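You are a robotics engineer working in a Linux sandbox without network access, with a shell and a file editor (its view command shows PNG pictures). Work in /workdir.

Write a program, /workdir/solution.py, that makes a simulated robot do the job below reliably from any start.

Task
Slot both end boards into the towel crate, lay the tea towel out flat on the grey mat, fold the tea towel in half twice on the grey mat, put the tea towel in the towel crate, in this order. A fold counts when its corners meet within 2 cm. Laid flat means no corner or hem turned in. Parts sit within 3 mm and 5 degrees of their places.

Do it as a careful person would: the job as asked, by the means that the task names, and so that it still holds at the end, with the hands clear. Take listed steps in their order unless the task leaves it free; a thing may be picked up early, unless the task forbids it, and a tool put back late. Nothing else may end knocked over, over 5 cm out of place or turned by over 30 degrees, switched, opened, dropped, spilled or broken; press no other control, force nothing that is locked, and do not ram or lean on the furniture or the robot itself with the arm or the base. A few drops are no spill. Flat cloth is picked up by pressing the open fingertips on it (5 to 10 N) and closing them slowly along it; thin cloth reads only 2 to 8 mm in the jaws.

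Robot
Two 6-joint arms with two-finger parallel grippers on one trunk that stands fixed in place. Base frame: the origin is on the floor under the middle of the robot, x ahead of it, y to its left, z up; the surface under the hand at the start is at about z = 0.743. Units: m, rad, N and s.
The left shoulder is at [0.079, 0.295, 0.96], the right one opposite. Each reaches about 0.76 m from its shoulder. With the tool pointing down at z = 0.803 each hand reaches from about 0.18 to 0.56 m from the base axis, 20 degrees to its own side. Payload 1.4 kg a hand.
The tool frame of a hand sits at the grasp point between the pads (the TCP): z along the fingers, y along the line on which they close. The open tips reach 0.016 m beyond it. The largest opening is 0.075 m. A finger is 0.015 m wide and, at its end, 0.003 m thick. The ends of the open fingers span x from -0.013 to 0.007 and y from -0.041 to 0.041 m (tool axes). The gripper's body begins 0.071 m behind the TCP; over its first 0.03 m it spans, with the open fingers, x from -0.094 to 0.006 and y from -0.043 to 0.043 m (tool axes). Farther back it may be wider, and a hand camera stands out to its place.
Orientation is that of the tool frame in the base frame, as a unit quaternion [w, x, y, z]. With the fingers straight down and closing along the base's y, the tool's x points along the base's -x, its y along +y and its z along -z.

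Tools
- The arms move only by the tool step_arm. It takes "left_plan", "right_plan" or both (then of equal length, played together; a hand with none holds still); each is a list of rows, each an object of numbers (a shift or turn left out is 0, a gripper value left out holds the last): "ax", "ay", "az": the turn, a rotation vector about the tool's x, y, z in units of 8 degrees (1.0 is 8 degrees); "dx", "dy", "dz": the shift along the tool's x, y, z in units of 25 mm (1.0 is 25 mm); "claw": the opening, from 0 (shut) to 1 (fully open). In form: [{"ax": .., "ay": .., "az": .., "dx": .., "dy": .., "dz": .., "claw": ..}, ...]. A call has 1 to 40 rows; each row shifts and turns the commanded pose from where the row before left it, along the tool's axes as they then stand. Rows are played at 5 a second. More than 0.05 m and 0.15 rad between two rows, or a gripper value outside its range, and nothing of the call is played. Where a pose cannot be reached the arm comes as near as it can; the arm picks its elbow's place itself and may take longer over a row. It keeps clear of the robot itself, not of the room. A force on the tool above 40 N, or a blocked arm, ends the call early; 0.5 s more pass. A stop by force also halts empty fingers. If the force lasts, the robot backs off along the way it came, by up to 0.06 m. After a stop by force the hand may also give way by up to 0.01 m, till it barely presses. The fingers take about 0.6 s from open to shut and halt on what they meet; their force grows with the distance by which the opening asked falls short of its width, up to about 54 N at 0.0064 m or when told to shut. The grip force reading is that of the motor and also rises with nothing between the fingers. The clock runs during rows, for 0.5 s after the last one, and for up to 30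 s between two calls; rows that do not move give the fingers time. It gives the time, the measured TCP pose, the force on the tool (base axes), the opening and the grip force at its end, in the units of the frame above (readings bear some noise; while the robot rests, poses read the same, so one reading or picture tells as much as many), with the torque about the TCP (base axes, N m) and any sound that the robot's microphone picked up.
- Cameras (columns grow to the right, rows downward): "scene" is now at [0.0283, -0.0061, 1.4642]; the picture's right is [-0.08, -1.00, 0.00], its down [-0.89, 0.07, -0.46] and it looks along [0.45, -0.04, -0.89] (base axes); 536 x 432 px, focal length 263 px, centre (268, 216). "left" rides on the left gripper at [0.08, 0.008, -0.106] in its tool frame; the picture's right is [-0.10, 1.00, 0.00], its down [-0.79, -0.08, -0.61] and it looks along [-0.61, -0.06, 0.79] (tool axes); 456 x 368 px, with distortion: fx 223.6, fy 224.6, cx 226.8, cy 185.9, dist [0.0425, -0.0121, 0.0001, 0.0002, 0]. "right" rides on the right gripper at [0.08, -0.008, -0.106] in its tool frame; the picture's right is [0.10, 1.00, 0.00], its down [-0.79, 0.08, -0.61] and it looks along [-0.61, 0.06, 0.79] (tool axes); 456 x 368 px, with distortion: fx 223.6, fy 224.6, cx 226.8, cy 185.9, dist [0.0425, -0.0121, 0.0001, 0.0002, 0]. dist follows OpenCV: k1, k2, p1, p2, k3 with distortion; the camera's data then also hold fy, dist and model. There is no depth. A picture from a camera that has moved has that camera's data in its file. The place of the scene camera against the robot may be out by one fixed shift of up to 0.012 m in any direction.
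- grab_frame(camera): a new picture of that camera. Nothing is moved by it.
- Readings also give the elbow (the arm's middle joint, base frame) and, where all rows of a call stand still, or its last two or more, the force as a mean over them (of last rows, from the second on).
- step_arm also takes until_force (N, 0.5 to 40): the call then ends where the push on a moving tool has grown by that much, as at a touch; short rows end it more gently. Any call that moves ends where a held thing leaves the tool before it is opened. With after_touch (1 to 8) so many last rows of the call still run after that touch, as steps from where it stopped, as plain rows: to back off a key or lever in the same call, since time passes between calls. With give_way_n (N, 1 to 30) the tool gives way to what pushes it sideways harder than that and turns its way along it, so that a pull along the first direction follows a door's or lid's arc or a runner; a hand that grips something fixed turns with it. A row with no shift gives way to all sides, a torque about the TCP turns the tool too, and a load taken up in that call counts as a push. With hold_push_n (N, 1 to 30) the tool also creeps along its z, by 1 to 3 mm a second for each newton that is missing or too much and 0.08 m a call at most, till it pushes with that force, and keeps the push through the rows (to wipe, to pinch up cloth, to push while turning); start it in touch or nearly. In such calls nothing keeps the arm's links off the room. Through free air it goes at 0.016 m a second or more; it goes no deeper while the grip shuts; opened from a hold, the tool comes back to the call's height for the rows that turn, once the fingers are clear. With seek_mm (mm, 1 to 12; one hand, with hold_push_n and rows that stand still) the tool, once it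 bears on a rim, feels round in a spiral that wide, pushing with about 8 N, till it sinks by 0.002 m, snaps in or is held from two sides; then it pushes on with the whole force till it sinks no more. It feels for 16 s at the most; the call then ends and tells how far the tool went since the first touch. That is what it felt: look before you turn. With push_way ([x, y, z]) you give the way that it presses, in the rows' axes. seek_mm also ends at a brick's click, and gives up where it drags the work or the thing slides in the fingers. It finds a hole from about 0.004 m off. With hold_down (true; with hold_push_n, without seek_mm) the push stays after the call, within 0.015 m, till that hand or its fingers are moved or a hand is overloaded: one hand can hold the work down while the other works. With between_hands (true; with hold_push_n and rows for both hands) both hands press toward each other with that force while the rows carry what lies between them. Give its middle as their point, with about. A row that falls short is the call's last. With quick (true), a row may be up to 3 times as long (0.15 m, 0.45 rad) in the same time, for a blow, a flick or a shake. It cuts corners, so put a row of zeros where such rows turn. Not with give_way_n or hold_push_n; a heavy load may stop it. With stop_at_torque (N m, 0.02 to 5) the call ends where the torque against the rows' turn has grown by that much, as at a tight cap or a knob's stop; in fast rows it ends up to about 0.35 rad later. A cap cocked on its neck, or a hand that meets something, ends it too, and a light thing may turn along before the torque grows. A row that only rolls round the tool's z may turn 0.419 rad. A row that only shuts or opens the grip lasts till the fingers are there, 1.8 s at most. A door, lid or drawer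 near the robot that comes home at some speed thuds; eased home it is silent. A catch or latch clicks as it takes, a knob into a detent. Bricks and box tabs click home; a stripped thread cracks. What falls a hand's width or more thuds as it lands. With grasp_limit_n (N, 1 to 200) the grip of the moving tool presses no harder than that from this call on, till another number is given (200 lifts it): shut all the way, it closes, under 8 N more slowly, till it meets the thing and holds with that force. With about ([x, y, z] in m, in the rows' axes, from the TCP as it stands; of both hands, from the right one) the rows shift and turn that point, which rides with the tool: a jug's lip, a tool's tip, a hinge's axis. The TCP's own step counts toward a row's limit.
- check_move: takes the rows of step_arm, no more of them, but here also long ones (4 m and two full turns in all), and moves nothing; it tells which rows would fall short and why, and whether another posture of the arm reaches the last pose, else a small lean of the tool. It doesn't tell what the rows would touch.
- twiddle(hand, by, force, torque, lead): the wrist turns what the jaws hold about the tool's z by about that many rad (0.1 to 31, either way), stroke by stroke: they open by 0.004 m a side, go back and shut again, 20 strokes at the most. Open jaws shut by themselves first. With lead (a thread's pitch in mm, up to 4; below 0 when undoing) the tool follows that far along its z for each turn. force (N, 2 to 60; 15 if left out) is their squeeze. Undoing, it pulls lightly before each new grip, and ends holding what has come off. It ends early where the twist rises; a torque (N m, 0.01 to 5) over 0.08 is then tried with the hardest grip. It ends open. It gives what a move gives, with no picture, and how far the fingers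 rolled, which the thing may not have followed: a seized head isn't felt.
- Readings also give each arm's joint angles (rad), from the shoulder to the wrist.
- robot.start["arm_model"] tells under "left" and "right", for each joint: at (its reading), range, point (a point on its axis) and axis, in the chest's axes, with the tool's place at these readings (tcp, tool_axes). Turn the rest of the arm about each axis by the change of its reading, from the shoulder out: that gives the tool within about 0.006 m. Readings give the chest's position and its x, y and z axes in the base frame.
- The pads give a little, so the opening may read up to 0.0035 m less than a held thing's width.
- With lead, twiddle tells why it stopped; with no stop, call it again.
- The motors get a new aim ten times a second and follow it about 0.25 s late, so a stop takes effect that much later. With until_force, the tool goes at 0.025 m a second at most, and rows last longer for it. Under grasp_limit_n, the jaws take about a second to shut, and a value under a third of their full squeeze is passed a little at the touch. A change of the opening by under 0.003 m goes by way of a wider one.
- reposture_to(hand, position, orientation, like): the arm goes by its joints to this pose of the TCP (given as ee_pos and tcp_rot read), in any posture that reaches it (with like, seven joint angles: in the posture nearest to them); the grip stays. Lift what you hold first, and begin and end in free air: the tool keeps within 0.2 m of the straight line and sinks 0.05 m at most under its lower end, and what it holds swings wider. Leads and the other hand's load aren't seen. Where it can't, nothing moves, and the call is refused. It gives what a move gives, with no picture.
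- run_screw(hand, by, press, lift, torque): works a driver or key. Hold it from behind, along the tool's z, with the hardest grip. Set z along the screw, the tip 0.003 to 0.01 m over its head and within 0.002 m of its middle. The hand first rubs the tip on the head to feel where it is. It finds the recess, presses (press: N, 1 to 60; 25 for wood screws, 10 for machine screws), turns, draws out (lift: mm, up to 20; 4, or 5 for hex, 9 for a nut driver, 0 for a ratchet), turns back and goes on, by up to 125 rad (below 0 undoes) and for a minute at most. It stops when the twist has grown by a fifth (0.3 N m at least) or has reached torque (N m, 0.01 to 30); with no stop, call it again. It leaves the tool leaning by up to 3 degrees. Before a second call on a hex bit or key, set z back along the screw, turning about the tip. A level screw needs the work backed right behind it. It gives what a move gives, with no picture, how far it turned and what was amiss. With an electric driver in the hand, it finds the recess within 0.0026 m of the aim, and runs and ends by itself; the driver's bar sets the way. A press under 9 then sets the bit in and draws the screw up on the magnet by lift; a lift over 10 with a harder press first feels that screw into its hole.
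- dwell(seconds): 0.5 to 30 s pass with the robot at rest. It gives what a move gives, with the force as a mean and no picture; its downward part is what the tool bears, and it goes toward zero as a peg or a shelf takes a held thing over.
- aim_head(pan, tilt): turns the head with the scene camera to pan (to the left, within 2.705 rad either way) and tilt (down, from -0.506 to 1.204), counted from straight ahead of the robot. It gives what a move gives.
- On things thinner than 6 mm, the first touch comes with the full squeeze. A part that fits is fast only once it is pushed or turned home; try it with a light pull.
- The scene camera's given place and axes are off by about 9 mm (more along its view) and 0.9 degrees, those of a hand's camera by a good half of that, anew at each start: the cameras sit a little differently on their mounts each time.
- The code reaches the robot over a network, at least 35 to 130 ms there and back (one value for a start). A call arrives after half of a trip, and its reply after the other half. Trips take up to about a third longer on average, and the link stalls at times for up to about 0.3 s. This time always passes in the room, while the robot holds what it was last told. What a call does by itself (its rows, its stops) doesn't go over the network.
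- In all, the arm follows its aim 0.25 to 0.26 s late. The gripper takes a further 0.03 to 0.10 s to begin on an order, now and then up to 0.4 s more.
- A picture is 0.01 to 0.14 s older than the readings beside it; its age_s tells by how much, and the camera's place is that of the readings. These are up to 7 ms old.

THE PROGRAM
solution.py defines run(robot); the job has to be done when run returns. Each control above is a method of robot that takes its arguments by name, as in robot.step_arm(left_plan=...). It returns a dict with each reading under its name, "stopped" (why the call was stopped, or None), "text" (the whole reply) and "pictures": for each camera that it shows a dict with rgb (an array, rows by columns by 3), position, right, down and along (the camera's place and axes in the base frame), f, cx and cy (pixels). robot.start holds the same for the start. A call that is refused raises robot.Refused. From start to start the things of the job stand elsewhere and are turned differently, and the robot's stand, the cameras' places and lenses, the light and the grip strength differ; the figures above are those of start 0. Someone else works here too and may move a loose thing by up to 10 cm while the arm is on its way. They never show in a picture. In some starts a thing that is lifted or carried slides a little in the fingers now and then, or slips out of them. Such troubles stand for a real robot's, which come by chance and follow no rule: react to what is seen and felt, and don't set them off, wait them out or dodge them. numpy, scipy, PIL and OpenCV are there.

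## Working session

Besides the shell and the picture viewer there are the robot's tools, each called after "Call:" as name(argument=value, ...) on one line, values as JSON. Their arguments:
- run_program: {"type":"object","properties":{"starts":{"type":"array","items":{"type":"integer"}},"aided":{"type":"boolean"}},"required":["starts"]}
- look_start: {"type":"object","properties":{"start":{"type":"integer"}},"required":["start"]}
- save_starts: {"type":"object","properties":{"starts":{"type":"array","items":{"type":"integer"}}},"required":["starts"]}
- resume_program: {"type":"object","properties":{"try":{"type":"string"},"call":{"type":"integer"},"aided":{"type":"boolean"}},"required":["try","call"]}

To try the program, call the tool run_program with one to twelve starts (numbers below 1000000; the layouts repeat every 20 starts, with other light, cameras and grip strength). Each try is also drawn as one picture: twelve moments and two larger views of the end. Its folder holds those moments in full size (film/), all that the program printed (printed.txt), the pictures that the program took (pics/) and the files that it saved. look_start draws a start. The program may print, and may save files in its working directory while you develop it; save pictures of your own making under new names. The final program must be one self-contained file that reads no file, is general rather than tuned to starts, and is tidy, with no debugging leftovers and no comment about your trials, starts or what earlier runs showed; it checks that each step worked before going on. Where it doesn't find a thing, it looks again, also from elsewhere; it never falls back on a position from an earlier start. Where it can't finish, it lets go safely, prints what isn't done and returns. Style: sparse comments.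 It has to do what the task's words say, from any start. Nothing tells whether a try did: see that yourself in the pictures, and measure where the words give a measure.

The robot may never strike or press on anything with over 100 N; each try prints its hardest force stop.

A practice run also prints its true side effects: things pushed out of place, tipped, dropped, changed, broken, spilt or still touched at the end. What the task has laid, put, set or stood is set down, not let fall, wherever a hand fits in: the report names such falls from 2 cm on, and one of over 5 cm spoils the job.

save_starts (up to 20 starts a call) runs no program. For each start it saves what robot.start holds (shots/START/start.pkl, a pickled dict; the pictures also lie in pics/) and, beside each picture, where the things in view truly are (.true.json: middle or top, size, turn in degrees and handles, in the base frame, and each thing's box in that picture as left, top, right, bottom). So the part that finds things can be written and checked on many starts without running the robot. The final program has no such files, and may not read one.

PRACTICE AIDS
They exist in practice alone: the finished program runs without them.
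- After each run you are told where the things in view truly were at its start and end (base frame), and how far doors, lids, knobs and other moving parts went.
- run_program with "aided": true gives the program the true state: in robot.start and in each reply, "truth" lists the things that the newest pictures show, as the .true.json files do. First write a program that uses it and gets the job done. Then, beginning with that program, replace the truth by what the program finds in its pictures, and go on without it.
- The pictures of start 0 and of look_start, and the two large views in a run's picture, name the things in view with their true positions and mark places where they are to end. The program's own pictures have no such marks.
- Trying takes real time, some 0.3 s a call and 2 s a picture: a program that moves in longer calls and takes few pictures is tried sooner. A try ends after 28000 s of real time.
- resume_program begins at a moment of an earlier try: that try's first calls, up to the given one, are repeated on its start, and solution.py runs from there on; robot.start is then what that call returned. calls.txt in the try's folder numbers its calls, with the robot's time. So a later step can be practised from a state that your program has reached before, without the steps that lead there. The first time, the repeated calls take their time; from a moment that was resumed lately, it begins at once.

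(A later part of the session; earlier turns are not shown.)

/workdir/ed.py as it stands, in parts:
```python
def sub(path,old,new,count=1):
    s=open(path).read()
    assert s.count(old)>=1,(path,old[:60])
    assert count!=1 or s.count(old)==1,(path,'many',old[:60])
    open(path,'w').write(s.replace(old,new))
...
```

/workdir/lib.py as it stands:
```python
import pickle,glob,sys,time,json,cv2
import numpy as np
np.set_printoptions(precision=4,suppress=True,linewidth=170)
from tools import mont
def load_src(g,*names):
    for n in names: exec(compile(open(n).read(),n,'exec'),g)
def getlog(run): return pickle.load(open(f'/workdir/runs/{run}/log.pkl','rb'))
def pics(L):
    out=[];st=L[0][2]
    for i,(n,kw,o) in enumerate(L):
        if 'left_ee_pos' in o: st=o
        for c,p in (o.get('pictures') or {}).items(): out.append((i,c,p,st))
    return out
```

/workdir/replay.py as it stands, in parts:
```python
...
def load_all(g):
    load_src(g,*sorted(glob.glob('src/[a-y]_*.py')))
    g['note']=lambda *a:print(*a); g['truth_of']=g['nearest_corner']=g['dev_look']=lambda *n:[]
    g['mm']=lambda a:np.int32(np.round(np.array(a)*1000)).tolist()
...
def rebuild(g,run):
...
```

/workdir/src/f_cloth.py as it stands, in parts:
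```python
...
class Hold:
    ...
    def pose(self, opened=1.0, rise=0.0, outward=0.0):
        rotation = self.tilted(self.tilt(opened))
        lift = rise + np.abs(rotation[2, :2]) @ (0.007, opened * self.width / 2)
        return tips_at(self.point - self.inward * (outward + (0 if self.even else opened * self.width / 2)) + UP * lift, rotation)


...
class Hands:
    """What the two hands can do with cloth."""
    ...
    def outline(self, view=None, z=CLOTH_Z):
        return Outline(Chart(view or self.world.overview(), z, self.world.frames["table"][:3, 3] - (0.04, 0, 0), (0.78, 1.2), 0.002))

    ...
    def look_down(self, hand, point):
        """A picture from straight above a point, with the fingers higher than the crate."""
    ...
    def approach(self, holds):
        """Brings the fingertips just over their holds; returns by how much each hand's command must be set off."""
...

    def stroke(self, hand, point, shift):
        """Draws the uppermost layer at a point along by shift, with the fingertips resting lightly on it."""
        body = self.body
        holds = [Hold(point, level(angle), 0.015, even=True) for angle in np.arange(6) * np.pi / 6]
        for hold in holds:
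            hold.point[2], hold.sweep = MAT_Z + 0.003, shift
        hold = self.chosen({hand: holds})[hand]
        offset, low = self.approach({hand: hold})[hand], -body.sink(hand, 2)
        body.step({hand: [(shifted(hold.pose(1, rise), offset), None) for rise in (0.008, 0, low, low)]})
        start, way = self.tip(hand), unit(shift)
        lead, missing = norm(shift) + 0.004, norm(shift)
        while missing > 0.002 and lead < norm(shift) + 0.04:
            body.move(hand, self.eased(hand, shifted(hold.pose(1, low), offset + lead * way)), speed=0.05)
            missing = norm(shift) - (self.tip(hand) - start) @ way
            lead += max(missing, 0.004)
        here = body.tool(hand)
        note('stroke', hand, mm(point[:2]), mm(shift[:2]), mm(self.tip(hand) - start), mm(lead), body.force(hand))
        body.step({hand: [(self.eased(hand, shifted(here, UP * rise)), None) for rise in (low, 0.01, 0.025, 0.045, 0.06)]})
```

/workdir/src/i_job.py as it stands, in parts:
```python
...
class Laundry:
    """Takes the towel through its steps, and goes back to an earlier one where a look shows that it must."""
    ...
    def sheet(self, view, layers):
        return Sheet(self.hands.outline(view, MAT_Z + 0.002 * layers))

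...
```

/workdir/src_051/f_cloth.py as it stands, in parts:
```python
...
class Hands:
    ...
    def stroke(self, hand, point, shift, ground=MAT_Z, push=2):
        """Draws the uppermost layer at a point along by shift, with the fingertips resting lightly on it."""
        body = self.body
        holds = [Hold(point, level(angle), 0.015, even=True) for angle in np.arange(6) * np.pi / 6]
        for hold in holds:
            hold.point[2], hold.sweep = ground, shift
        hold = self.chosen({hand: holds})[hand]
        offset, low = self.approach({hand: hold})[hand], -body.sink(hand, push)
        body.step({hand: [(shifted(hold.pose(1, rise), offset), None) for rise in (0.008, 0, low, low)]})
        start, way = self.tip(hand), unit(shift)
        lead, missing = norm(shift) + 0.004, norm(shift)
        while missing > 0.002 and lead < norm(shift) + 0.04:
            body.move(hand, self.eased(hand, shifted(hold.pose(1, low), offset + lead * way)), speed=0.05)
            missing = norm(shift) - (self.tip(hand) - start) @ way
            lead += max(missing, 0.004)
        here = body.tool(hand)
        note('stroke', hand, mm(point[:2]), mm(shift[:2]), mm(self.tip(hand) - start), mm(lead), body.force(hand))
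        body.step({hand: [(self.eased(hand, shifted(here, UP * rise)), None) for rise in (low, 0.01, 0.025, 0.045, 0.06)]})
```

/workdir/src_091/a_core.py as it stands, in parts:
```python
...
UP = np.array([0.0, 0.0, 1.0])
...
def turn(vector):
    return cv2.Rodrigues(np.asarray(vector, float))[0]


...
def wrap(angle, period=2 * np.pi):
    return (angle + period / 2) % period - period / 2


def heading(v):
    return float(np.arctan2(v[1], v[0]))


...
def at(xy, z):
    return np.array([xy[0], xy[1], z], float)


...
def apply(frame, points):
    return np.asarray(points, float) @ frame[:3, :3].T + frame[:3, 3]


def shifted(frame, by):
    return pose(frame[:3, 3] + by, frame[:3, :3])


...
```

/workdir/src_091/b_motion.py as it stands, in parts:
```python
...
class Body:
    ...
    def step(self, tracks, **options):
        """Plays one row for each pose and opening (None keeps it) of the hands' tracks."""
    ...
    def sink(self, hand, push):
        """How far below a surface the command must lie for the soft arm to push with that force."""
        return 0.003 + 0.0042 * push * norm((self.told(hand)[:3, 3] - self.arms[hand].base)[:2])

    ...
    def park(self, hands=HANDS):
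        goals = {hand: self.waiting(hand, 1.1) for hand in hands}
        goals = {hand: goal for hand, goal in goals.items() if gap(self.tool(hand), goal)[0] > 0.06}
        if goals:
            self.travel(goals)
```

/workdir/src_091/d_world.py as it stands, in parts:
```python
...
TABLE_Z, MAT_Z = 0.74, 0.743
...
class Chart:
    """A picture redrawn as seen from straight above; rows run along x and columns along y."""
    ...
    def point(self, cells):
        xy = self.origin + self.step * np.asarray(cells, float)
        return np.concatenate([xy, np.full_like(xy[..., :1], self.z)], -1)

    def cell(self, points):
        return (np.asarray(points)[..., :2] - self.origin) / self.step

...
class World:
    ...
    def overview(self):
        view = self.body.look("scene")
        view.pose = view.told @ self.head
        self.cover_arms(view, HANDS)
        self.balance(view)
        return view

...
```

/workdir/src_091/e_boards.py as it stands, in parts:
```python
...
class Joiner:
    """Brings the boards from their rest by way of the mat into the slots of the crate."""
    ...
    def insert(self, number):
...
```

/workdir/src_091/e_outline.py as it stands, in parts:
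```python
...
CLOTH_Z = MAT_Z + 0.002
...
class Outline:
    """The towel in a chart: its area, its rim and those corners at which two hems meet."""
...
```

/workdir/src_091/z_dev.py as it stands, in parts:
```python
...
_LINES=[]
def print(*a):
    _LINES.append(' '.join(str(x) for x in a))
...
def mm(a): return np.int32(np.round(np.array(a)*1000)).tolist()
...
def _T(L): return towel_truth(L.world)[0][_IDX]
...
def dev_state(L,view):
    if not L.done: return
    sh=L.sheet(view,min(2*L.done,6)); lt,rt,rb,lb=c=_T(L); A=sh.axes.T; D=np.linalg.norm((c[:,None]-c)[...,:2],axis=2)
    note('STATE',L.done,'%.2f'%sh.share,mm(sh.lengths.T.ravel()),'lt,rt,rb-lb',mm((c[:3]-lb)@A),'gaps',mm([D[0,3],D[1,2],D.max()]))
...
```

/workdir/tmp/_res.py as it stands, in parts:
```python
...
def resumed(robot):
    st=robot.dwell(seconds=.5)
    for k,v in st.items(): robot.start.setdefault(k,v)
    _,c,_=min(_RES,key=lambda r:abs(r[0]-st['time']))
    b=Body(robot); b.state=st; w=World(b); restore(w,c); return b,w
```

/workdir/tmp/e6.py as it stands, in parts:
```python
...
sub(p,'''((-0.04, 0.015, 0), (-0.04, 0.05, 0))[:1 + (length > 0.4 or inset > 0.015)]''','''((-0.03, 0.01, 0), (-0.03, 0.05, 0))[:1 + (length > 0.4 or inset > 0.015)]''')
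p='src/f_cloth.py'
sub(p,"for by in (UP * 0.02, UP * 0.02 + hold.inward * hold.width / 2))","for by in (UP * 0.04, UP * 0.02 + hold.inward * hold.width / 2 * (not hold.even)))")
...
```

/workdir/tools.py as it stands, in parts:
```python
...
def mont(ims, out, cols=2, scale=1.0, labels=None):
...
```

View /workdir/tmp/v.png

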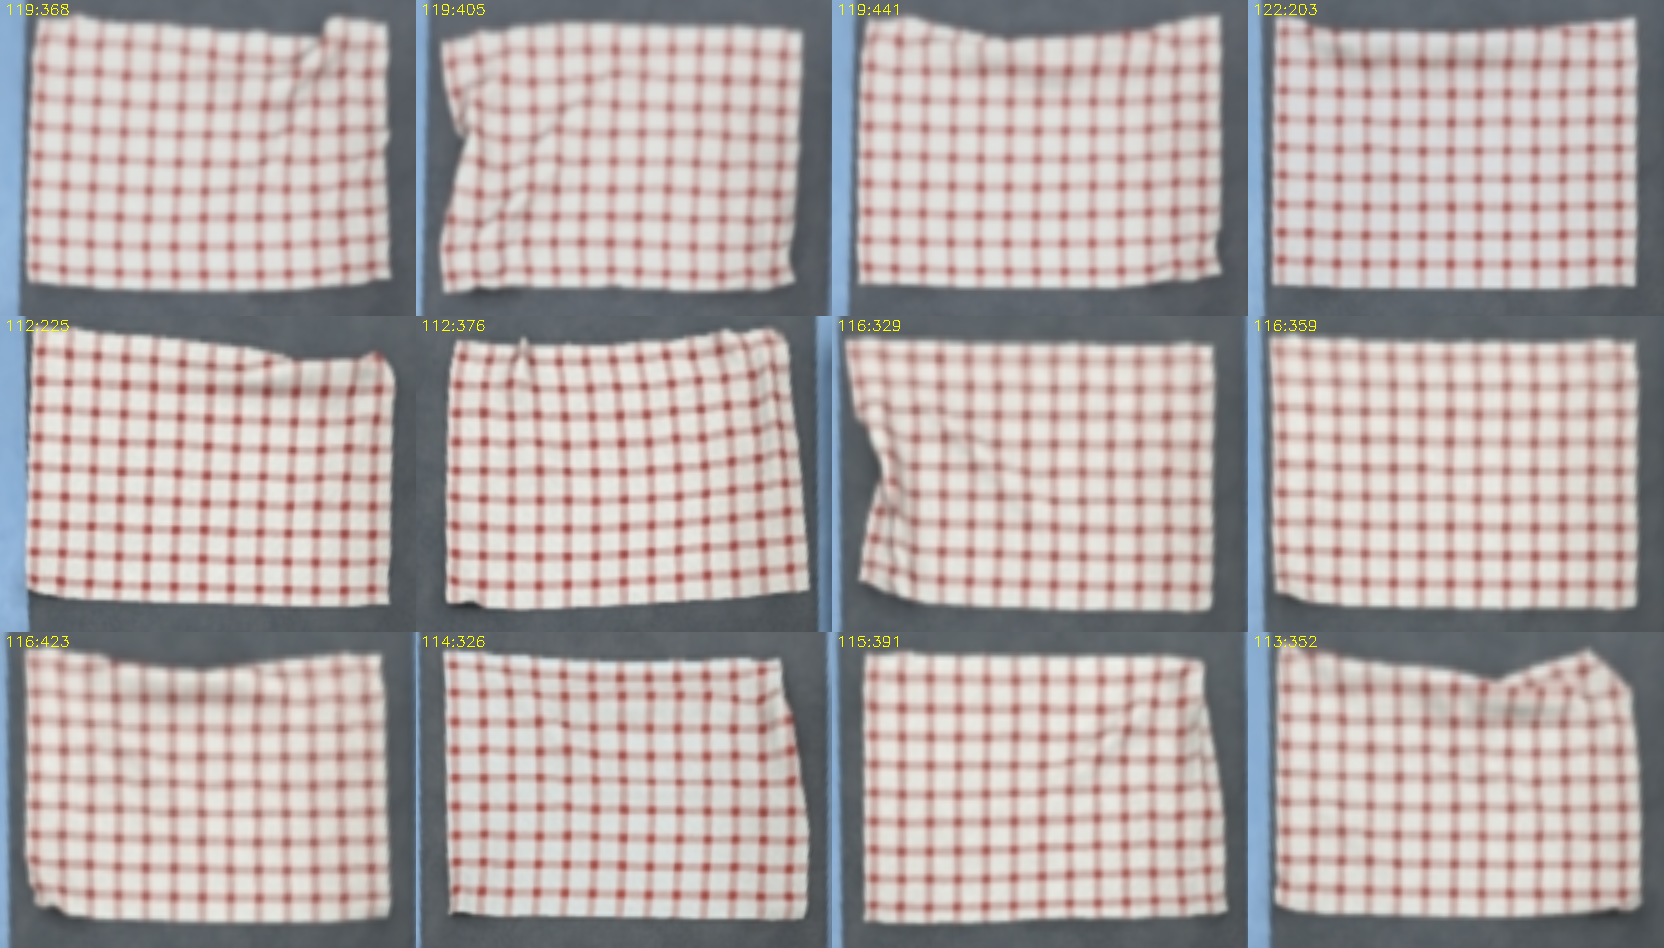

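```bash
cd /workdir && cat cr.py | head -20; python3 - <<'E'
import pickle,numpy as np
L=pickle.load(open('runs/091_start119/log.pkl','rb'))
for i in range(441,463):
    n,kw,o=L[i]; print(i,n,kw.get('camera'),[len(v) for k,v in kw.items() if 'plan' in k],o.get('left_ee_pos'),o.get('left_grip_width'),o.get('stopped'))
E
./py cr.py 4 0.9 091_start119:443,450,457,407,414,421 091_start122:205,212,219 091_start116:331,361,368
```

```text
# usage: cr.py cols scale run:i,j,k ...  (cropped montage)
from lib import *
ims=[];lab=[]
for a in sys.argv[3:]:
    run,I=a.split(':'); D={p[0]:p for p in pics(getlog(run))}
    for i in map(int,I.split(',')):
        im=D[i][2]['rgb']; ims.append(im[30:280,60:400] if D[i][1]!='scene' else im[90:340,100:440]); lab.append(run.split('start')[1]+':'+str(i))
mont(ims,'tmp/v.png',int(sys.argv[1]),float(sys.argv[2]),lab)
441 grab_frame scene [] None None None
442 step_arm None [23] [0.5611, 0.0379, 0.8189] 0.0749 None
443 grab_frame left [] None None None
444 step_arm None [3] [0.5722, 0.0357, 0.7924] 0.07 None
445 step_arm None [20] [0.5834, 0.0381, 0.7784] 0.0706 None
446 step_arm None [2] [0.5877, 0.0362, 0.833] 0.0706 None
447 step_arm None [23] [0.1762, 0.5751, 0.9731] 0.0706 None
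448 grab_frame scene [] None None None
449 step_arm None [23] [0.5655, -0.0443, 0.8274] 0.0749 None
450 grab_frame left [] None None None
451 step_arm None [3] [0.5575, -0.0424, 0.7887] 0.0702 None
452 step_arm None [20] [0.5726, -0.0379, 0.786] 0.0702 None
453 step_arm None [2] [0.5754, -0.037, 0.8345] 0.0702 None
454 step_arm None [22] [0.1755, 0.5771, 0.9709] 0.0702 None
455 grab_frame scene [] None None None
456 step_arm None [23] [0.5655, 0.0288, 0.8237] 0.0751 None
457 grab_frame left [] None None None
458 step_arm None [3] [0.5725, 0.0279, 0.7881] 0.0698 None
459 step_arm None [20] [0.5895, 0.028, 0.7828] 0.0694 None
460 step_arm None [2] [0.5916, 0.0282, 0.8319] 0.0694 None
461 step_arm None [23] [0.1762, 0.5789, 0.9743] 0.0694 None
462 grab_frame scene [] None None None
```

View /workdir/tmp/v.png

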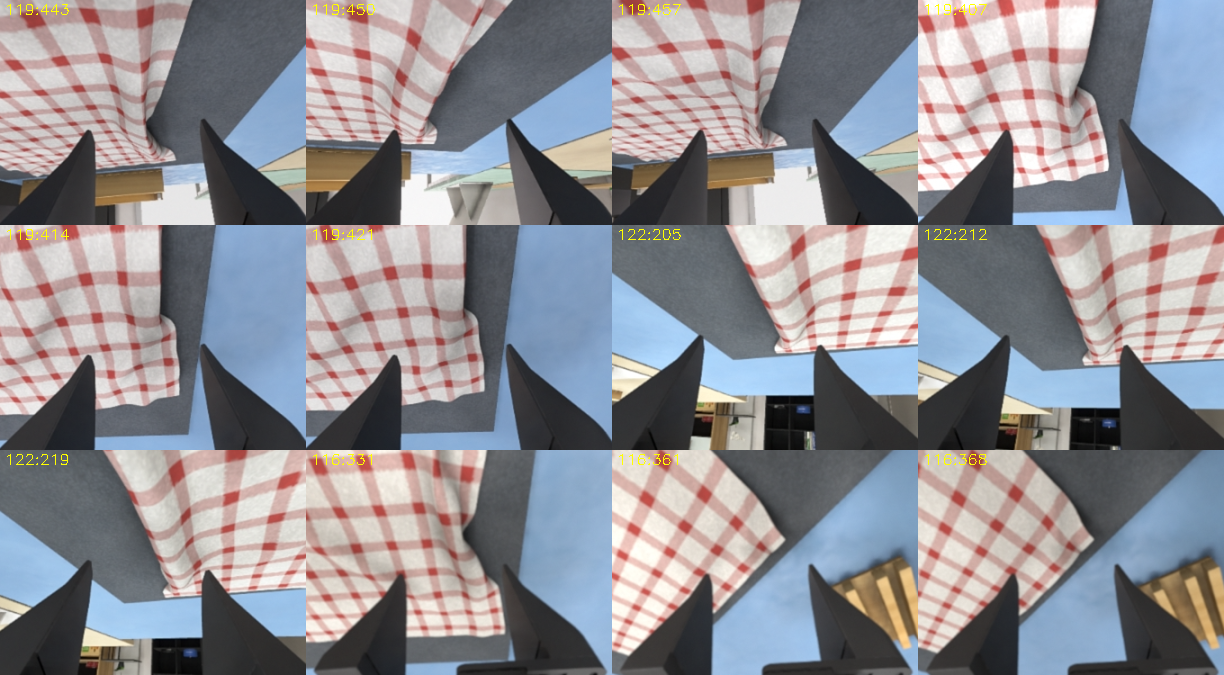

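```bash
cd /workdir && ls runs/088_start1; for r in runs/05[3-9]_* runs/06* runs/07* runs/08* runs/090*; do echo "== $r: $(grep -E '^!|CRASH|Not done' $r/out.txt | cut -c1-130 | tr '\n' ';' | cut -c1-420)"; done; cat tmp/x16.py; cat mkres
```

```text
calls.txt
cals.pkl
film
film.png
log.pkl
out.txt
pics
printed.txt
solution.py
== runs/053_start1: ! [18 527s] STATE 1 0.52 [441, 436, 158, 161] lt,rt,rb-lb [[1, 2], [-432, 6], [-433, 2]] gaps [2, 4, 434];! 0.0014 (-1,) [ 0.09 -0.   -1.  ];! [39 557s] STATE 2 0.22 [204, 149, 157, 145] lt,rt,rb-lb [[3, -1], [0, -17], [8, -15]] gaps [4, 9, 17];
== runs/054_start1: ! [18 527s] STATE 1 0.52 [439, 437, 159, 167] lt,rt,rb-lb [[18, 9], [-410, 16], [-412, 11]] gaps [20, 5, 429];CRASH enumerate(stops, 1)]), speed=speed);
== runs/055_start1: ! [18 532s] STATE 1 0.52 [439, 444, 156, 164] lt,rt,rb-lb [[10, 5], [-419, 17], [-423, 9]] gaps [11, 9, 434];! [53 593s] STATE 2 0.21 [194, 166, 128, 174] lt,rt,rb-lb [[-10, 20], [12, -6], [28, -46]] gaps [22, 43, 77];
== runs/056_start1: ! stopped in row 11 (left hand): the force on the tool passed its limit at 40 N (the readings are from after the stop); the comman;! the towel is out of reach;! left 0.55 4 50 0.004 [[-13, -32, 20], [-21, -32, 24], [7, 19, 0], [6, 19, 0]];! left 0.7 7 46 0.0031 [[-23, 13, 3], [-31, 5, 8], [0, 4, 0], [1, 3, 0]];
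== runs/057_start1: ! [2 533s] STATE 1 0.52 [439, 444, 156, 163] lt,rt,rb-lb [[-10, -5], [-430, 12], [-434, 4]] gaps [11, 9, 434];! [36 599s] STATE 2 0.24 [224, 215, 122, 155] lt,rt,rb-lb [[-8, 26], [-6, -8], [-1, 6]] gaps [27, 15, 34];
== runs/058_start1: ! [2 533s] STATE 1 0.52 [438, 444, 156, 163] lt,rt,rb-lb [[10, 5], [-419, 17], [-423, 9]] gaps [11, 9, 434];! [29 588s] STATE 2 0.27 [218, 222, 144, 131] lt,rt,rb-lb [[-19, 24], [-15, 3], [4, -17]] gaps [30, 28, 47];
== runs/059_start1: ! [2 533s] STATE 1 0.52 [438, 444, 156, 163] lt,rt,rb-lb [[10, 5], [-419, 17], [-423, 9]] gaps [11, 9, 434];! [35 596s] STATE 2 0.26 [219, 224, 157, 130] lt,rt,rb-lb [[-10, 10], [-14, -4], [4, -13]] gaps [14, 20, 27];
== runs/060_start1: ! [2 533s] STATE 1 0.52 [438, 444, 156, 163] lt,rt,rb-lb [[10, 5], [-419, 17], [-423, 9]] gaps [11, 9, 434];! [35 596s] STATE 2 0.27 [203, 196, 132, 173] lt,rt,rb-lb [[-27, 124], [-23, 110], [4, 7]] gaps [127, 106, 127];
== runs/061_start1: ! [2 533s] STATE 1 0.52 [438, 444, 156, 163] lt,rt,rb-lb [[10, 5], [-419, 17], [-423, 9]] gaps [11, 9, 434];CRASH enumerate(stops, 1)]), speed=speed);
== runs/062_start1: ! [2 533s] STATE 1 0.52 [438, 444, 156, 163] lt,rt,rb-lb [[10, 5], [-419, 17], [-423, 9]] gaps [11, 9, 434];! [32 592s] STATE 2 0.26 [195, 190, 148, 178] lt,rt,rb-lb [[-3, 3], [8, -18], [29, -40]] gaps [4, 30, 53];
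== runs/063_start1: ! [2 533s] STATE 1 0.52 [438, 444, 156, 163] lt,rt,rb-lb [[10, 5], [-419, 17], [-423, 9]] gaps [11, 9, 434];! [36 596s] STATE 2 0.30 [198, 214, 153, 202] lt,rt,rb-lb [[-30, 63], [-28, 53], [33, -73]] gaps [69, 139, 149];
== runs/064_start1: ! [2 533s] STATE 1 0.52 [438, 444, 156, 163] lt,rt,rb-lb [[10, 5], [-419, 17], [-423, 9]] gaps [11, 9, 434];CRASH         ~~~~^^^^^;
== runs/065_start1: ! [2 533s] STATE 1 0.52 [438, 444, 156, 163] lt,rt,rb-lb [[10, 5], [-419, 17], [-423, 9]] gaps [11, 9, 434];! [30 587s] STATE 2 0.26 [207, 199, 130, 167] lt,rt,rb-lb [[-14, 9], [-5, 4], [33, -43]] gaps [16, 60, 70];
== runs/066_start1: ! [2 533s] STATE 1 0.52 [438, 444, 156, 163] lt,rt,rb-lb [[10, 5], [-419, 17], [-423, 9]] gaps [11, 9, 434];! [38 602s] STATE 2 0.27 [194, 218, 139, 175] lt,rt,rb-lb [[-10, 73], [-9, 48], [25, -64]] gaps [74, 117, 141];
== runs/067_start1: ! [18 527s] STATE 1 0.52 [441, 433, 164, 158] lt,rt,rb-lb [[-1, 3], [-435, 8], [-434, 4]] gaps [3, 4, 435];! [33 560s] STATE 2 0.27 [208, 221, 169, 164] lt,rt,rb-lb [[-1, 3], [4, 10], [-12, 6]] gaps [3, 16, 16];CRASH ^^^^^^^^^^^^^^^^^^^^^^^^^^^^^^^^^^;
== runs/068_start1: ! [2 561s] STATE 2 0.27 [207, 221, 163, 165] lt,rt,rb-lb [[-2, 3], [3, 10], [-12, 6]] gaps [3, 16, 16];CRASH            ~~~~^^^^^^^^^^^^^^^^^^^;
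== runs/069_start1: ! [2 561s] STATE 2 0.27 [207, 221, 167, 165] lt,rt,rb-lb [[-1, 3], [3, 10], [-12, 6]] gaps [3, 16, 16];! [27 594s] STATE 2 0.26 [208, 216, 147, 165] lt,rt,rb-lb [[14, 24], [17, 25], [20, -7]] gaps [27, 32, 32];
== runs/070_start1: ! ('empty', 0.0015) (0.0021, 0.0) (0.0023, 0.1);! ('empty', 0.0008) (0.0002, 45.8) (0.0, 46.2);! ('empty', 0.0003) (0.0001, 46.6) (0.0002, 46.0);! ('empty', 0) (0.0, 46.5) (0.0003, 46.0);! 0.0015 (0.0015, 60.2) (0.0026, 13.4);! taut (0.0015, 59.6) (0.0026, 13.9);! 0.0008 (0.0021, 21.0) (0.0023, 29.5);! taut (0.0021, 20.7) (0.0023, 29.3);! 0.0003 (0.0028, 17.5) (0.0025, 19.6);! taut (0.0028, 17.0) (0.0025, 19.8);! 0 (
== runs/071_start1: ! (0.003, 200) (0.003, 1.6) (0.003, 2.8);! ('taut', 0.3699843724333549) (0.0029, 2.4) (0.0026, 3.1);! (0.0022, 200) (0.0031, 4.0) (0.0025, 37.1);! ('taut', 0.34936729147319734) (0.0021, 4.5) (0.0025, 37.0);! (0, 4) (0.0019, 5.0) (0.0029, 4.1);! ('taut', 0.3553577780697494) (0.0021, 5.5) (0.0031, 4.6);! (0, 9) (0.0022, 54.6) (0.0029, 22.4);! ('taut', 0.34610045484670837) (0.0025, 12.8) (0.0029, 22.6);
== runs/072_start1: ! [3 530s] STATE 1 0.52 [441, 433, 164, 159] lt,rt,rb-lb [[-1, 3], [-435, 8], [-434, 4]] gaps [3, 4, 435];! [22 568s] STATE 2 0.29 [216, 253, 178, 161] lt,rt,rb-lb [[1, 2], [0, 0], [-183, -59]] gaps [2, 192, 193];! [34 597s] STATE 3 0.24 [163, 214, 157, 174] lt,rt,rb-lb [[-3, 1], [-3, 8], [-157, -36]] gaps [3, 160, 161];
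== runs/073_start1: ! [3 562s] STATE 1 0.27 [211, 221, 164, 166] lt,rt,rb-lb [[-1, 3], [3, 10], [-12, 6]] gaps [3, 16, 16];
== runs/074_start1: ! [2 528s] STATE 1 0.52 [441, 433, 165, 158] lt,rt,rb-lb [[-1, 3], [-435, 8], [-434, 4]] gaps [3, 4, 435];! [22 568s] STATE 2 0.28 [216, 221, 174, 152] lt,rt,rb-lb [[5, 6], [15, 13], [19, 11]] gaps [8, 4, 22];! [34 601s] STATE 3 0.25 [200, 210, 167, 162] lt,rt,rb-lb [[-2, 3], [-16, 5], [-20, 2]] gaps [4, 6, 20];
== runs/075_start1: ! [2 561s] STATE 1 0.27 [208, 221, 164, 167] lt,rt,rb-lb [[-2, 3], [3, 10], [-12, 6]] gaps [3, 16, 16];! [10 587s] STATE 1 0.44 [359, 393, 151, 149] lt,rt,rb-lb [[-9, 12], [-333, 3], [-346, 5]] gaps [15, 14, 346];
== runs/076_start1: ! [2 569s] STATE 2 0.28 [216, 219, 174, 152] lt,rt,rb-lb [[5, 6], [15, 13], [19, 11]] gaps [8, 4, 22];! [12 592s] pinch {'right': ([455, -17], -172, 0.052, 0.0, 'c0:206', 0.0021)};CRASH in aloft;
== runs/077_start1: ! [2 569s] STATE 2 0.28 [215, 220, 173, 151] lt,rt,rb-lb [[5, 6], [15, 13], [19, 11]] gaps [8, 4, 22];! [ 1.    -0.002  0.   ] [459, -40, 747] 0.0499 [-1.7 -0.4  0.1];! [ 1.    -0.002 -0.013] [459, -29, 746] 0.0499 [-0.4 -0.4  1.4];! [ 1.    -0.002 -0.032] [456, -9, 746] 0.0499 [ 3.6 -0.9  0.5];! [ 1.    -0.002 -0.052] [452, 12, 747] 0.0499 [ 3.5  0.8 -0.9];! [ 0.    -0.003 -0.052] [450, 15, 749] 0.0037 [-4.1 -0.6  2
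== runs/078_start1: ! [2 569s] STATE 2 0.28 [215, 220, 173, 151] lt,rt,rb-lb [[5, 6], [15, 13], [19, 11]] gaps [8, 4, 22];! [13 594s] STATE 3 0.26 [195, 211, 175, 168] lt,rt,rb-lb [[-2, 4], [-11, 12], [-14, 7]] gaps [4, 6, 16];
== runs/079_start1: ! [2 561s] STATE 2 0.27 [208, 221, 167, 165] lt,rt,rb-lb [[-1, 3], [3, 10], [-12, 6]] gaps [3, 16, 16];CRASH Traceback (most recent call last):;
== runs/080_start1: ! [2 561s] STATE 2 0.27 [208, 221, 167, 165] lt,rt,rb-lb [[-1, 3], [3, 10], [-12, 6]] gaps [3, 16, 16];! [ 1.    -0.002  0.   ] [456, -63, 746] 0.05 [-6.   0.6  1.2];! [ 1.    -0.002 -0.01 ] [458, -57, 746] 0.0501 [ 2.5 -1.7  0.4];! [ 1.    -0.002 -0.025] [455, -40, 745] 0.0502 [ 1.8 -0.7  0.3];! [ 1.    -0.002 -0.04 ] [454, -27, 746] 0.0502 [ 2.9 -0.2 -0.3];! [ 0.    -0.003 -0.04 ] [452, -19, 752] 0.0025 [-1.2  0.8 
== runs/081_start1: ! [2 561s] STATE 2 0.27 [208, 221, 167, 165] lt,rt,rb-lb [[-1, 3], [3, 10], [-12, 6]] gaps [3, 16, 16];! [15 580s] gather [0.0, 0.02, 0.008] behind -10 759 0.0072 [-6.9, -2.5, -1.0] [17 581s] scooped 421 0;! [23 597s] STATE 3 0.23 [136, 222, 161, 170] lt,rt,rb-lb [[-10, 32], [-10, 40], [-25, 39]] gaps [34, 15, 46];
== runs/082_start1: ! [2 561s] STATE 2 0.27 [208, 221, 167, 165] lt,rt,rb-lb [[-1, 3], [3, 10], [-12, 6]] gaps [3, 16, 16];! [14 580s] gather [0.0, 0.02, 0.008] behind -7 760 0.0039 [-1.4, -0.3, -0.9] [16 580s] scooped 421 0;! [22 597s] STATE 3 0.23 [230, 118, 170, 192] lt,rt,rb-lb [[-3, 10], [-7, 19], [-34, 29]] gaps [10, 29, 45];
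== runs/083_start1: ! [2 569s] STATE 2 0.28 [215, 220, 173, 151] lt,rt,rb-lb [[5, 6], [15, 13], [19, 11]] gaps [8, 4, 22];! [14 599s] STATE 3 0.25 [184, 206, 172, 157] lt,rt,rb-lb [[2, 1], [-6, 3], [-12, 1]] gaps [2, 7, 14];
== runs/084_start1: ! [2 569s] STATE 2 0.28 [215, 220, 173, 151] lt,rt,rb-lb [[5, 6], [15, 13], [19, 11]] gaps [8, 4, 22];! [20 599s] STATE 3 0.25 [189, 204, 162, 164] lt,rt,rb-lb [[0, 2], [1, 6], [-18, 2]] gaps [2, 19, 19];
== runs/085_start1: ! [2 561s] STATE 2 0.27 [207, 221, 167, 165] lt,rt,rb-lb [[-1, 3], [3, 10], [-12, 6]] gaps [3, 16, 16];! [20 591s] STATE 3 0.26 [202, 222, 166, 161] lt,rt,rb-lb [[-2, 2], [-73, 10], [-77, 6]] gaps [3, 6, 77];
== runs/086_start1: ! [2 569s] STATE 2 0.28 [215, 220, 173, 151] lt,rt,rb-lb [[5, 6], [15, 13], [19, 11]] gaps [8, 4, 22];! [20 597s] STATE 3 0.27 [219, 202, 169, 152] lt,rt,rb-lb [[-6, 4], [-36, 16], [-58, 11]] gaps [7, 23, 59];
== runs/087_start1: ! [2 561s] STATE 2 0.27 [207, 221, 167, 165] lt,rt,rb-lb [[-1, 3], [3, 10], [-12, 6]] gaps [3, 16, 16];! [21 590s] STATE 3 0.27 [220, 204, 166, 150] lt,rt,rb-lb [[-10, 5], [-8, 11], [-23, 8]] gaps [11, 14, 24];
== runs/088_start1: ! [2 569s] STATE 2 0.28 [215, 220, 173, 151] lt,rt,rb-lb [[5, 6], [15, 13], [19, 11]] gaps [8, 4, 22];! [21 607s] STATE 3 0.26 [206, 214, 165, 165] lt,rt,rb-lb [[-2, 1], [14, 5], [1, 4]] gaps [2, 13, 16];
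== runs/089_start1: ! [2 561s] STATE 2 0.27 [207, 221, 167, 165] lt,rt,rb-lb [[-1, 3], [3, 10], [-12, 6]] gaps [3, 16, 16];! [21 595s] STATE 3 0.25 [193, 212, 152, 169] lt,rt,rb-lb [[-12, 3], [-10, 6], [-24, 5]] gaps [12, 14, 24];
== runs/090_start1: ! [2 569s] STATE 2 0.28 [215, 220, 173, 151] lt,rt,rb-lb [[5, 6], [15, 13], [19, 11]] gaps [8, 4, 22];CRASH     ~~~~~~~~~~~~~~~~~^^^^^^^^^^^^^^^^^^^^^^^^^^^^^^^^^^^^^^^^^^^^^^^^^^^^^^^^^^^^^^^^^^^^^^^^^^^^^^^^^^^^^^^^^^^^^^^^^^^^^^^;

def run(robot):
    b,w=resumed(robot); J=Joiner(w); La=Laundry(w,J); H=La.hands; F=La.folder; _IDX[:]=[1,2,3,0]
    def state(done):
        La.done=done; b.park(); v=w.overview(); dev_state(La,v); done and print('!',_LINES[-1]); return La.sheet(v,2*done or 1)
    sh=state(2); V['inset']=.07
    F.turn_back(sh,at(_T(La)[2],CLOTH_Z)); sh=state(1); La.spreader.open_strip(sh); sh=state(0); print('!',sh.share)
#!/usr/bin/env python3
# usage: mkres tmp/xN.py run:call ...   (embeds the calibrations of those moments)
import sys,pickle,subprocess,numpy as np
def L(x):
    if isinstance(x,dict): return {k:L(v) for k,v in x.items()}
    if isinstance(x,(tuple,list)): return [L(v) for v in x]
    return x.tolist() if isinstance(x,np.ndarray) else x
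out=[]
for a in sys.argv[2:]:
    r,n=a.split(':'); n=int(n); C=pickle.load(open(f'runs/{r}/cals.pkl','rb')); log=pickle.load(open(f'runs/{r}/log.pkl','rb'))
    st=[o for _,_,o in log[:n+1] if 'left_ee_pos' in o][-1]
    out.append((st['time'],L(C[n]),{k:L(v) for k,v in st.items() if k not in('pictures','truth','text','arm_model')}))
open('tmp/_res.py','w').write('\n_RES='+repr(out)+'''
def resumed(robot):
    st=robot.dwell(seconds=.5)
    for k,v in st.items(): robot.start.setdefault(k,v)
    _,c,_=min(_RES,key=lambda r:abs(r[0]-st['time']))
    b=Body(robot); b.state=st; w=World(b); restore(w,c); return b,w
''')
subprocess.run(['./mkall','tmp/_res.py',sys.argv[1]])
```

```bash
cd /workdir && tail -3 runs/089_start1/calls.txt; python3 -c "
import pickle;print(list(pickle.load(open('runs/089_start1/cals.pkl','rb'))))"; cat > tmp/e.py <<'E'
from ed import *
sub('src/f_cloth.py','''    def stroke(self, hand, point, shift):''','''    def stroke(self, hand, point, shift, push=2):''')
sub('src/f_cloth.py','''hold.point[2], hold.sweep = MAT_Z + 0.003, shift''','''hold.point[2], hold.sweep = point[2] - 0.001, shift''')
sub('src/f_cloth.py','''self.approach({hand: hold})[hand], -body.sink(hand, 2)
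        body.step({hand: [(shifted(hold.pose(1, rise)''','''self.approach({hand: hold})[hand], -body.sink(hand, push)
        body.step({hand: [(shifted(hold.pose(1, rise)''')
E
python3 -c "import sys;sys.path.insert(0,'.');exec(open('tmp/e.py').read())"
cat > tmp/x17.py <<'E'

def run(robot):
    b,w=resumed(robot); J=Joiner(w); La=Laundry(w,J); H=La.hands; F=La.folder; _IDX[:]=[1,2,3,0]
    def state(done):
        La.done=done; b.park(); v=w.overview(); dev_state(La,v); done and print('!',_LINES[-1]); return La.sheet(v,2*done or 1)
    sh=state(3); H.look_down('right',sh.centre+(.03,.05,0))
    for push in (1,2,5):
        lt,rt,rb,lb=_T(La)
        H.stroke('right',at(rb-.045*sh.axes[0]-.04*sh.axes[1],.755),.012*sh.axes[0],push); print('!',_LINES[-1],mm(_T(La)[3]-lb))
        H.look_down('right',sh.centre+(.03,.05,0)); sh=state(3)
E
./mkres tmp/x17.py 089_start1:21
```

```text
311 595.0 s grab_frame
312 597.4 s step_arm
313 597.5 s grab_frame
[2, 4, 14, 16, 21, 23]
```

Call:
resume_program(try="089_start1", call=311, aided=true)

```text
start 1: the program ran to its end; ended at 643 s after 33 calls; force stops 0; side effects: none; picture: runs/092_start1/film.png
truly, at the start (base frame, m): end board middle [0.223, 0.329, 0.778], turned -82.0 degrees; end board middle [0.273, 0.336, 0.778], turned -82.0 degrees; tea towel middle [0.498, 0.309, 0.759], its own corners [[0.451, 0.386, 0.741], [0.403, 0.274, 0.741], [0.595, 0.3, 0.741], [0.554, 0.376, 0.741]], 24% lying open; grey mat top [0.445, -0.07, 0.743], turned -90.0 degrees; towel crate top [0.405, -0.465, 0.748], turned -90.0 degrees; board rest middle [0.248, 0.332, 0.75], turned -82.0 degrees
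truly, at the end (base frame, m): end board middle [0.234, -0.469, 0.781], turned 90.0 degrees; end board middle [0.564, -0.473, 0.781], turned -90.0 degrees; tea towel middle [0.399, -0.464, 0.753], its own corners [[0.477, -0.361, 0.755], [0.478, -0.376, 0.751], [0.482, -0.364, 0.756], [0.479, -0.366, 0.764]], 25% lying open; grey mat top [0.445, -0.07, 0.743], turned -90.0 degrees; towel crate top [0.4, -0.47, 0.748], turned -91.0 degrees; board rest middle [0.247, 0.332, 0.75], turned -82.0 degrees; towel crate middle [0.4, -0.47, 0.77], turned -91.0 degrees
! [2 596s] STATE 3 0.25 [194, 211, 152, 166] lt,rt,rb-lb [[-12, 3], [-10, 6], [-24, 5]] gaps [12, 14, 24]
! [8 606s] stroke right [440, -424] [1, 12] [1, 12, -1] 20 [6.9, -4.3, 0.4] [1, 2, -3]
! [13 614s] STATE 3 0.25 [193, 206, 153, 167] lt,rt,rb-lb [[-13, 2], [-9, 5], [-19, 4]] gaps [13, 10, 19]
! [18 621s] stroke right [440, -417] [1, 12] [1, 13, 0] 24 [2.8, -1.6, 0.4] [0, 0, -1]
! [23 628s] STATE 3 0.25 [196, 208, 163, 164] lt,rt,rb-lb [[-13, 1], [-6, 5], [-10, 2]] gaps [13, 5, 13]
! [28 636s] stroke right [440, -408] [0, 12] [1, 12, 1] 27 [5.6, -4.5, 4.1] [1, 2, -2]
! [33 643s] STATE 3 0.25 [193, 199, 164, 164] lt,rt,rb-lb [[-15, 1], [-3, 5], [-5, 2]] gaps [15, 4, 15]
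wall 94 cpu 3
```

```bash
cd /workdir && cat > tmp/t83.py <<'E'
from replay import *
import re
load_all(globals()); note=lambda *a:None
ims=[];lab=[];S=[]
for run in sorted(glob.glob('runs/091_*')):
    run=run[5:]
    txt=open('runs/'+run+'/out.txt').read()
    if 'ABOVE' not in txt or run.endswith('121'): continue
    L,b,w,goto=rebuild(globals(),run)
    for m in re.finditer(r'\[(\d+) \d+s\] ABOVE (\w+)',txt):
        i=int(m[1]); v=goto(i)
        mt=w.frames['mat']; h=heading(mt[:3,0]); F=mt@pose([0,0,0],turn(UP*(wrap(h,np.pi/2)-h)))@pose([-.445,.07,-.74])
        c=[apply(F,t['own_corners']) for n,kw,o in L[:i+1] for t in o.get('truth',[]) if t['name']=='tea towel'][-1]
        ch=Chart(v,MAT_Z+(.012 if m[2]=='crate' else .008),v.pose[:3,3]-(.03,.05,0),(.26,.3),.001); o=Outline(ch)
        im=np.uint8(ch.rgb.clip(0,255)).copy()
        for l in o.loops: im[tuple(l.T)]=(0,255,0)
        for p in c: cv2.circle(im,tuple(np.int32(ch.cell(p))[::-1].tolist()),2,(0,0,255),-1)
        ims.append(im[::-1,::-1].copy()); lab.append(run[-3:]+':%d'%i)
mont(ims,'tmp/v.png',6,1,lab)
E
./py tmp/t83.py; sed -n '/^def reddish/,/^class World/p' src/c_edges.py src/d_world.py | grep -A6 -E "^def (reddish|wooden)"; grep -A22 "^class Chart" src/d_world.py
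```

```text
def reddish(rgb):
    return (rgb[..., 0] > 1.17 * rgb[..., 1] + 5) & (rgb[..., 1] < 1.17 * rgb[..., 2])


class Chart:
    """A picture redrawn as seen from straight above; rows run along x and columns along y."""

class Chart:
    """A picture redrawn as seen from straight above; rows run along x and columns along y."""

    def __init__(self, view, z, centre, size, step):
        self.z, self.step = z, step
        self.origin = np.asarray(centre)[:2] - np.asarray(size) / 2
        cells = np.stack(np.indices(np.int32(np.broadcast_to(size, 2) / step)), -1)
        self.points = self.point(cells)
        self.pixels = view.project(self.points).clip(-9, 9999)
        self.rgb = sample(view.smooth, self.pixels)
        self.seen = sample(view.hidden, self.pixels, cv2.BORDER_CONSTANT, 1) == 0

    def point(self, cells):
        xy = self.origin + self.step * np.asarray(cells, float)
        return np.concatenate([xy, np.full_like(xy[..., :1], self.z)], -1)

    def cell(self, points):
        return (np.asarray(points)[..., :2] - self.origin) / self.step

    def frame(self, mask, area, spread=1.8):
        """The frame of the rectangle round a region of about that area, its x along the longer side."""
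        if not 1 / spread < mask.sum() * self.step ** 2 / area < spread:
            return None
```

View /workdir/tmp/v.png

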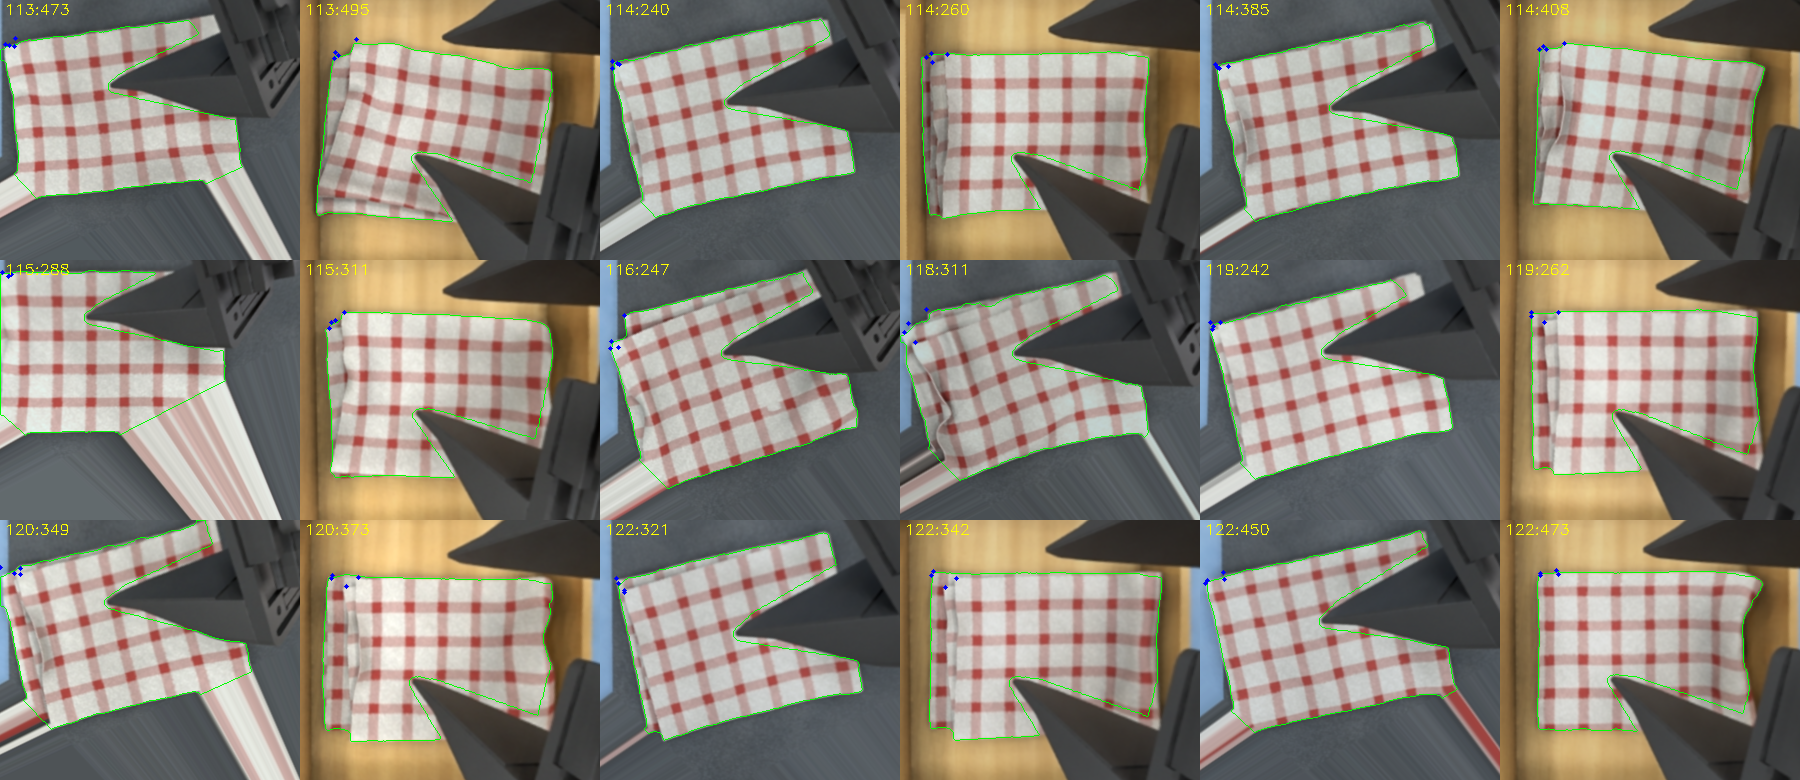

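```bash
cd /workdir && grep -h -E "\] (strip|stroke|OPEN)" runs/091_start11[23568]/out.txt runs/091_start12[03]/out.txt | sed -E 's/ \[[-0-9., ]+\]$//' | cut -c1-170; cat > tmp/t84.py <<'E'
from replay import *
load_all(globals()); note=lambda *a:None
ims=[];lab=[]
for run,i in (('091_start112',272),('091_start113',235),('091_start115',459),('091_start123',256)):
    L,b,w,goto=rebuild(globals(),run)
    v=goto(i); ch=Chart(v,CLOTH_Z,Hands(w).outline(v).points.mean(0),(.368*1.1,.456*1.1),.0011)
    ims.append(cv2.resize(np.uint8(ch.rgb.clip(0,255))[::-1,::-1].copy(),(456,368))); lab.append(run[-3:]+':%d'%i)
    for j in [j for j in range(i+1,i+6) if L[j][0]=='grab_frame'][:2]:
        ims.append(L[j][2]['pictures'][L[j][1]['camera']]['rgb']); lab.append(str(j))
mont(ims,'tmp/v.png',3,.9,lab)
E
./py tmp/t84.py
```

```text
[272 516s] strip true [-1, 34] est [4, 0] seen [4, -5] 0.97 B 170 | true [-7, 24] est [-1, 0] seen [-4, -7] 0.96 B 168 |
[272 516s] OPEN STRIP
[470 960s] strip true [-14, 27] est [-3, 30] seen [-8, 32] 0.92 B 161 | true [20, 12] est [6, 1] seen [6, 3] 0.96 B 161 |
[475 970s] stroke left [443, 143] [30, 2] [29, 2, -1] 47
[478 976s] strip true [-3, 14] est [-2, 13] seen [-3, 15] 0.93 B 159 | true [20, 13] est [5, 1] seen [5, 3] 0.96 B 161 |
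[483 986s] stroke left [466, 140] [14, 0] [12, -1, -1] 28
[486 992s] strip true [10, 11] est [9, 12] seen [9, 14] 0.94 B 159 | true [20, 13] est [4, 1] seen [5, 3] 0.96 B 161 |
[491 1002s] stroke left [471, 131] [11, 10] [10, 10, 0] 28
[235 426s] strip true [15, 32] est [0, 0] seen [0, -5] 0.92 B 170 | true [-14, 38] est [0, 0] seen [-4, -8] 0.89 B 172 |
[235 426s] OPEN STRIP
[422 825s] strip true [-6, 28] est [-2, 36] seen [-8, 38] 0.95 B 174 | true [12, 37] est [5, 20] seen [5, 22] 0.94 B 167 |
[427 835s] stroke left [446, 129] [36, 3] [37, 4, 0] 54
[433 845s] stroke right [512, -249] [20, -2] [20, -1, 0] 37
[436 850s] strip true [0, 8] est [0, 10] seen [0, 12] 0.96 B 160 | true [11, 20] est [3, 17] seen [3, 19] 0.96 B 159 |
[441 859s] stroke left [480, 128] [10, 1] [8, 3, 0] 25
[447 870s] stroke right [528, -245] [17, 0] [16, 0, 0] 32
[450 875s] strip true [0, 7] est [0, 11] seen [-1, 13] 0.96 B 164 | true [11, 10] est [3, 0] seen [3, 2] 0.96 B 161 |
[230 416s] strip true [-23, 46] est [12, 40] seen [12, 42] 0.97 B 175 | true [18, 2] est [14, 0] seen [14, -4] 0.96 B 165 |
[235 426s] stroke left [419, 117] [37, 20] [37, 20, 0] 58
[241 436s] stroke right [528, -217] [3, -14] [4, -13, 0] 28
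[244 442s] strip true [-20, 42] est [7, 38] seen [11, 40] 0.97 B 170 | true [18, 2] est [18, 0] seen [18, -1] 0.97 B 165 |
[249 451s] stroke left [454, 129] [37, 11] [38, 10, 0] 55
[255 462s] stroke right [525, -215] [2, -18] [2, -17, 1] 35
[258 467s] strip true [-9, 24] est [0, 23] seen [-6, 25] 0.96 B 161 | true [6, 4] est [2, 1] seen [2, 3] 0.97 B 165 |
[263 476s] stroke left [491, 156] [23, 0] [23, 2, 1] 35
[266 482s] strip true [-3, 2] est [-1, 3] seen [-3, 5] 0.96 B 165 | true [6, 4] est [4, 0] seen [4, 2] 0.96 B 165 |
[459 890s] strip true [10, 32] est [0, 0] seen [-2, -1] 0.96 B 172 | true [-9, 33] est [0, 0] seen [-3, -1] 0.93 B 175 |
[459 890s] OPEN STRIP
[225 411s] strip true [-11, 31] est [-4, 0] seen [-2, -4] 0.91 B 162 | true [10, -4] est [7, 0] seen [7, 1] 0.97 B 158 |
[258 493s] strip true [-16, 27] est [16, 17] seen [16, 19] 0.97 B 161 | true [16, 6] est [13, 0] seen [13, -1] 0.93 B 165 |
[262 501s] stroke left [455, 108] [14, 19] [15, 19, 0] 32
[267 510s] stroke right [536, -231] [2, -13] [2, -12, 0] 21
[270 516s] strip true [-12, 16] est [16, 10] seen [16, 12] 0.97 B 162 | true [16, 0] est [7, 0] seen [10, 1] 0.97 B 164 |
[274 524s] stroke left [468, 111] [7, 18] [7, 17, 0] 27
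[277 530s] strip true [-23, 11] est [-17, 0] seen [-2, -2] 0.94 B 162 | true [29, -11] est [20, 0] seen [20, -8] 0.96 B 159 |
[281 538s] stroke left [460, 152] [3, -16] [3, -17, -1] 25
[286 548s] stroke right [542, -216] [4, -19] [4, -18, -1] 28
[289 553s] strip true [-22, 11] est [0, 0] seen [-4, 0] 0.95 B 164 | true [18, -10] est [0, 1] seen [-3, 3] 0.98 B 160 |
[300 560s] strip true [-31, 17] est [8, 19] seen [8, 21] 0.96 B 164 | true [16, 6] est [11, 0] seen [11, 1] 0.86 B 164 |
[305 569s] stroke left [474, 108] [16, 12] [17, 13, 1] 33
[310 579s] stroke right [574, -229] [3, -11] [2, -9, 0] 19
[313 584s] strip true [-28, 11] est [2, 18] seen [6, 20] 0.97 B 162 | true [14, 6] est [13, 2] seen [13, 4] 0.91 B 165 |
[318 594s] stroke left [489, 114] [17, 6] [18, 7, 1] 30
[324 604s] stroke right [572, -226] [4, -12] [6, -13, 1] 25
[327 610s] strip true [-17, -11] est [0, 0] seen [0, 1] 0.95 B 165 | true [4, 4] est [3, 3] seen [3, 5] 0.93 B 165 |
[518 991s] strip true [15, -1] est [12, 0] seen [12, 2] 0.95 B 164 | true [-17, 23] est [-9, 16] seen [-7, 18] 0.96 B 156 |
[523 1000s] stroke left [483, 118] [-2, 12] [0, 11, 0] 28
[529 1011s] stroke right [541, -259] [14, 12] [15, 13, 0] 30
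[230 470s] strip true [-8, 30] est [-8, 0] seen [-2, -2] 0.92 B 166 | true [12, -3] est [11, 0] seen [11, 1] 0.97 B 161 |
[234 479s] stroke left [483, 133] [1, -8] [-2, -9, 0] 16
[239 489s] stroke right [529, -235] [2, -11] [1, -10, 0] 19
[242 495s] strip true [5, 9] est [-12, 13] seen [3, 15] 0.96 B 157 | true [3, 7] est [22, 3] seen [22, 5] 0.98 B 162 |
[248 506s] stroke left [462, 126] [14, -11] [15, -12, -1] 34
[253 516s] stroke right [523, -219] [6, -22] [4, -20, -1] 30
[256 522s] OPEN STRIP
```

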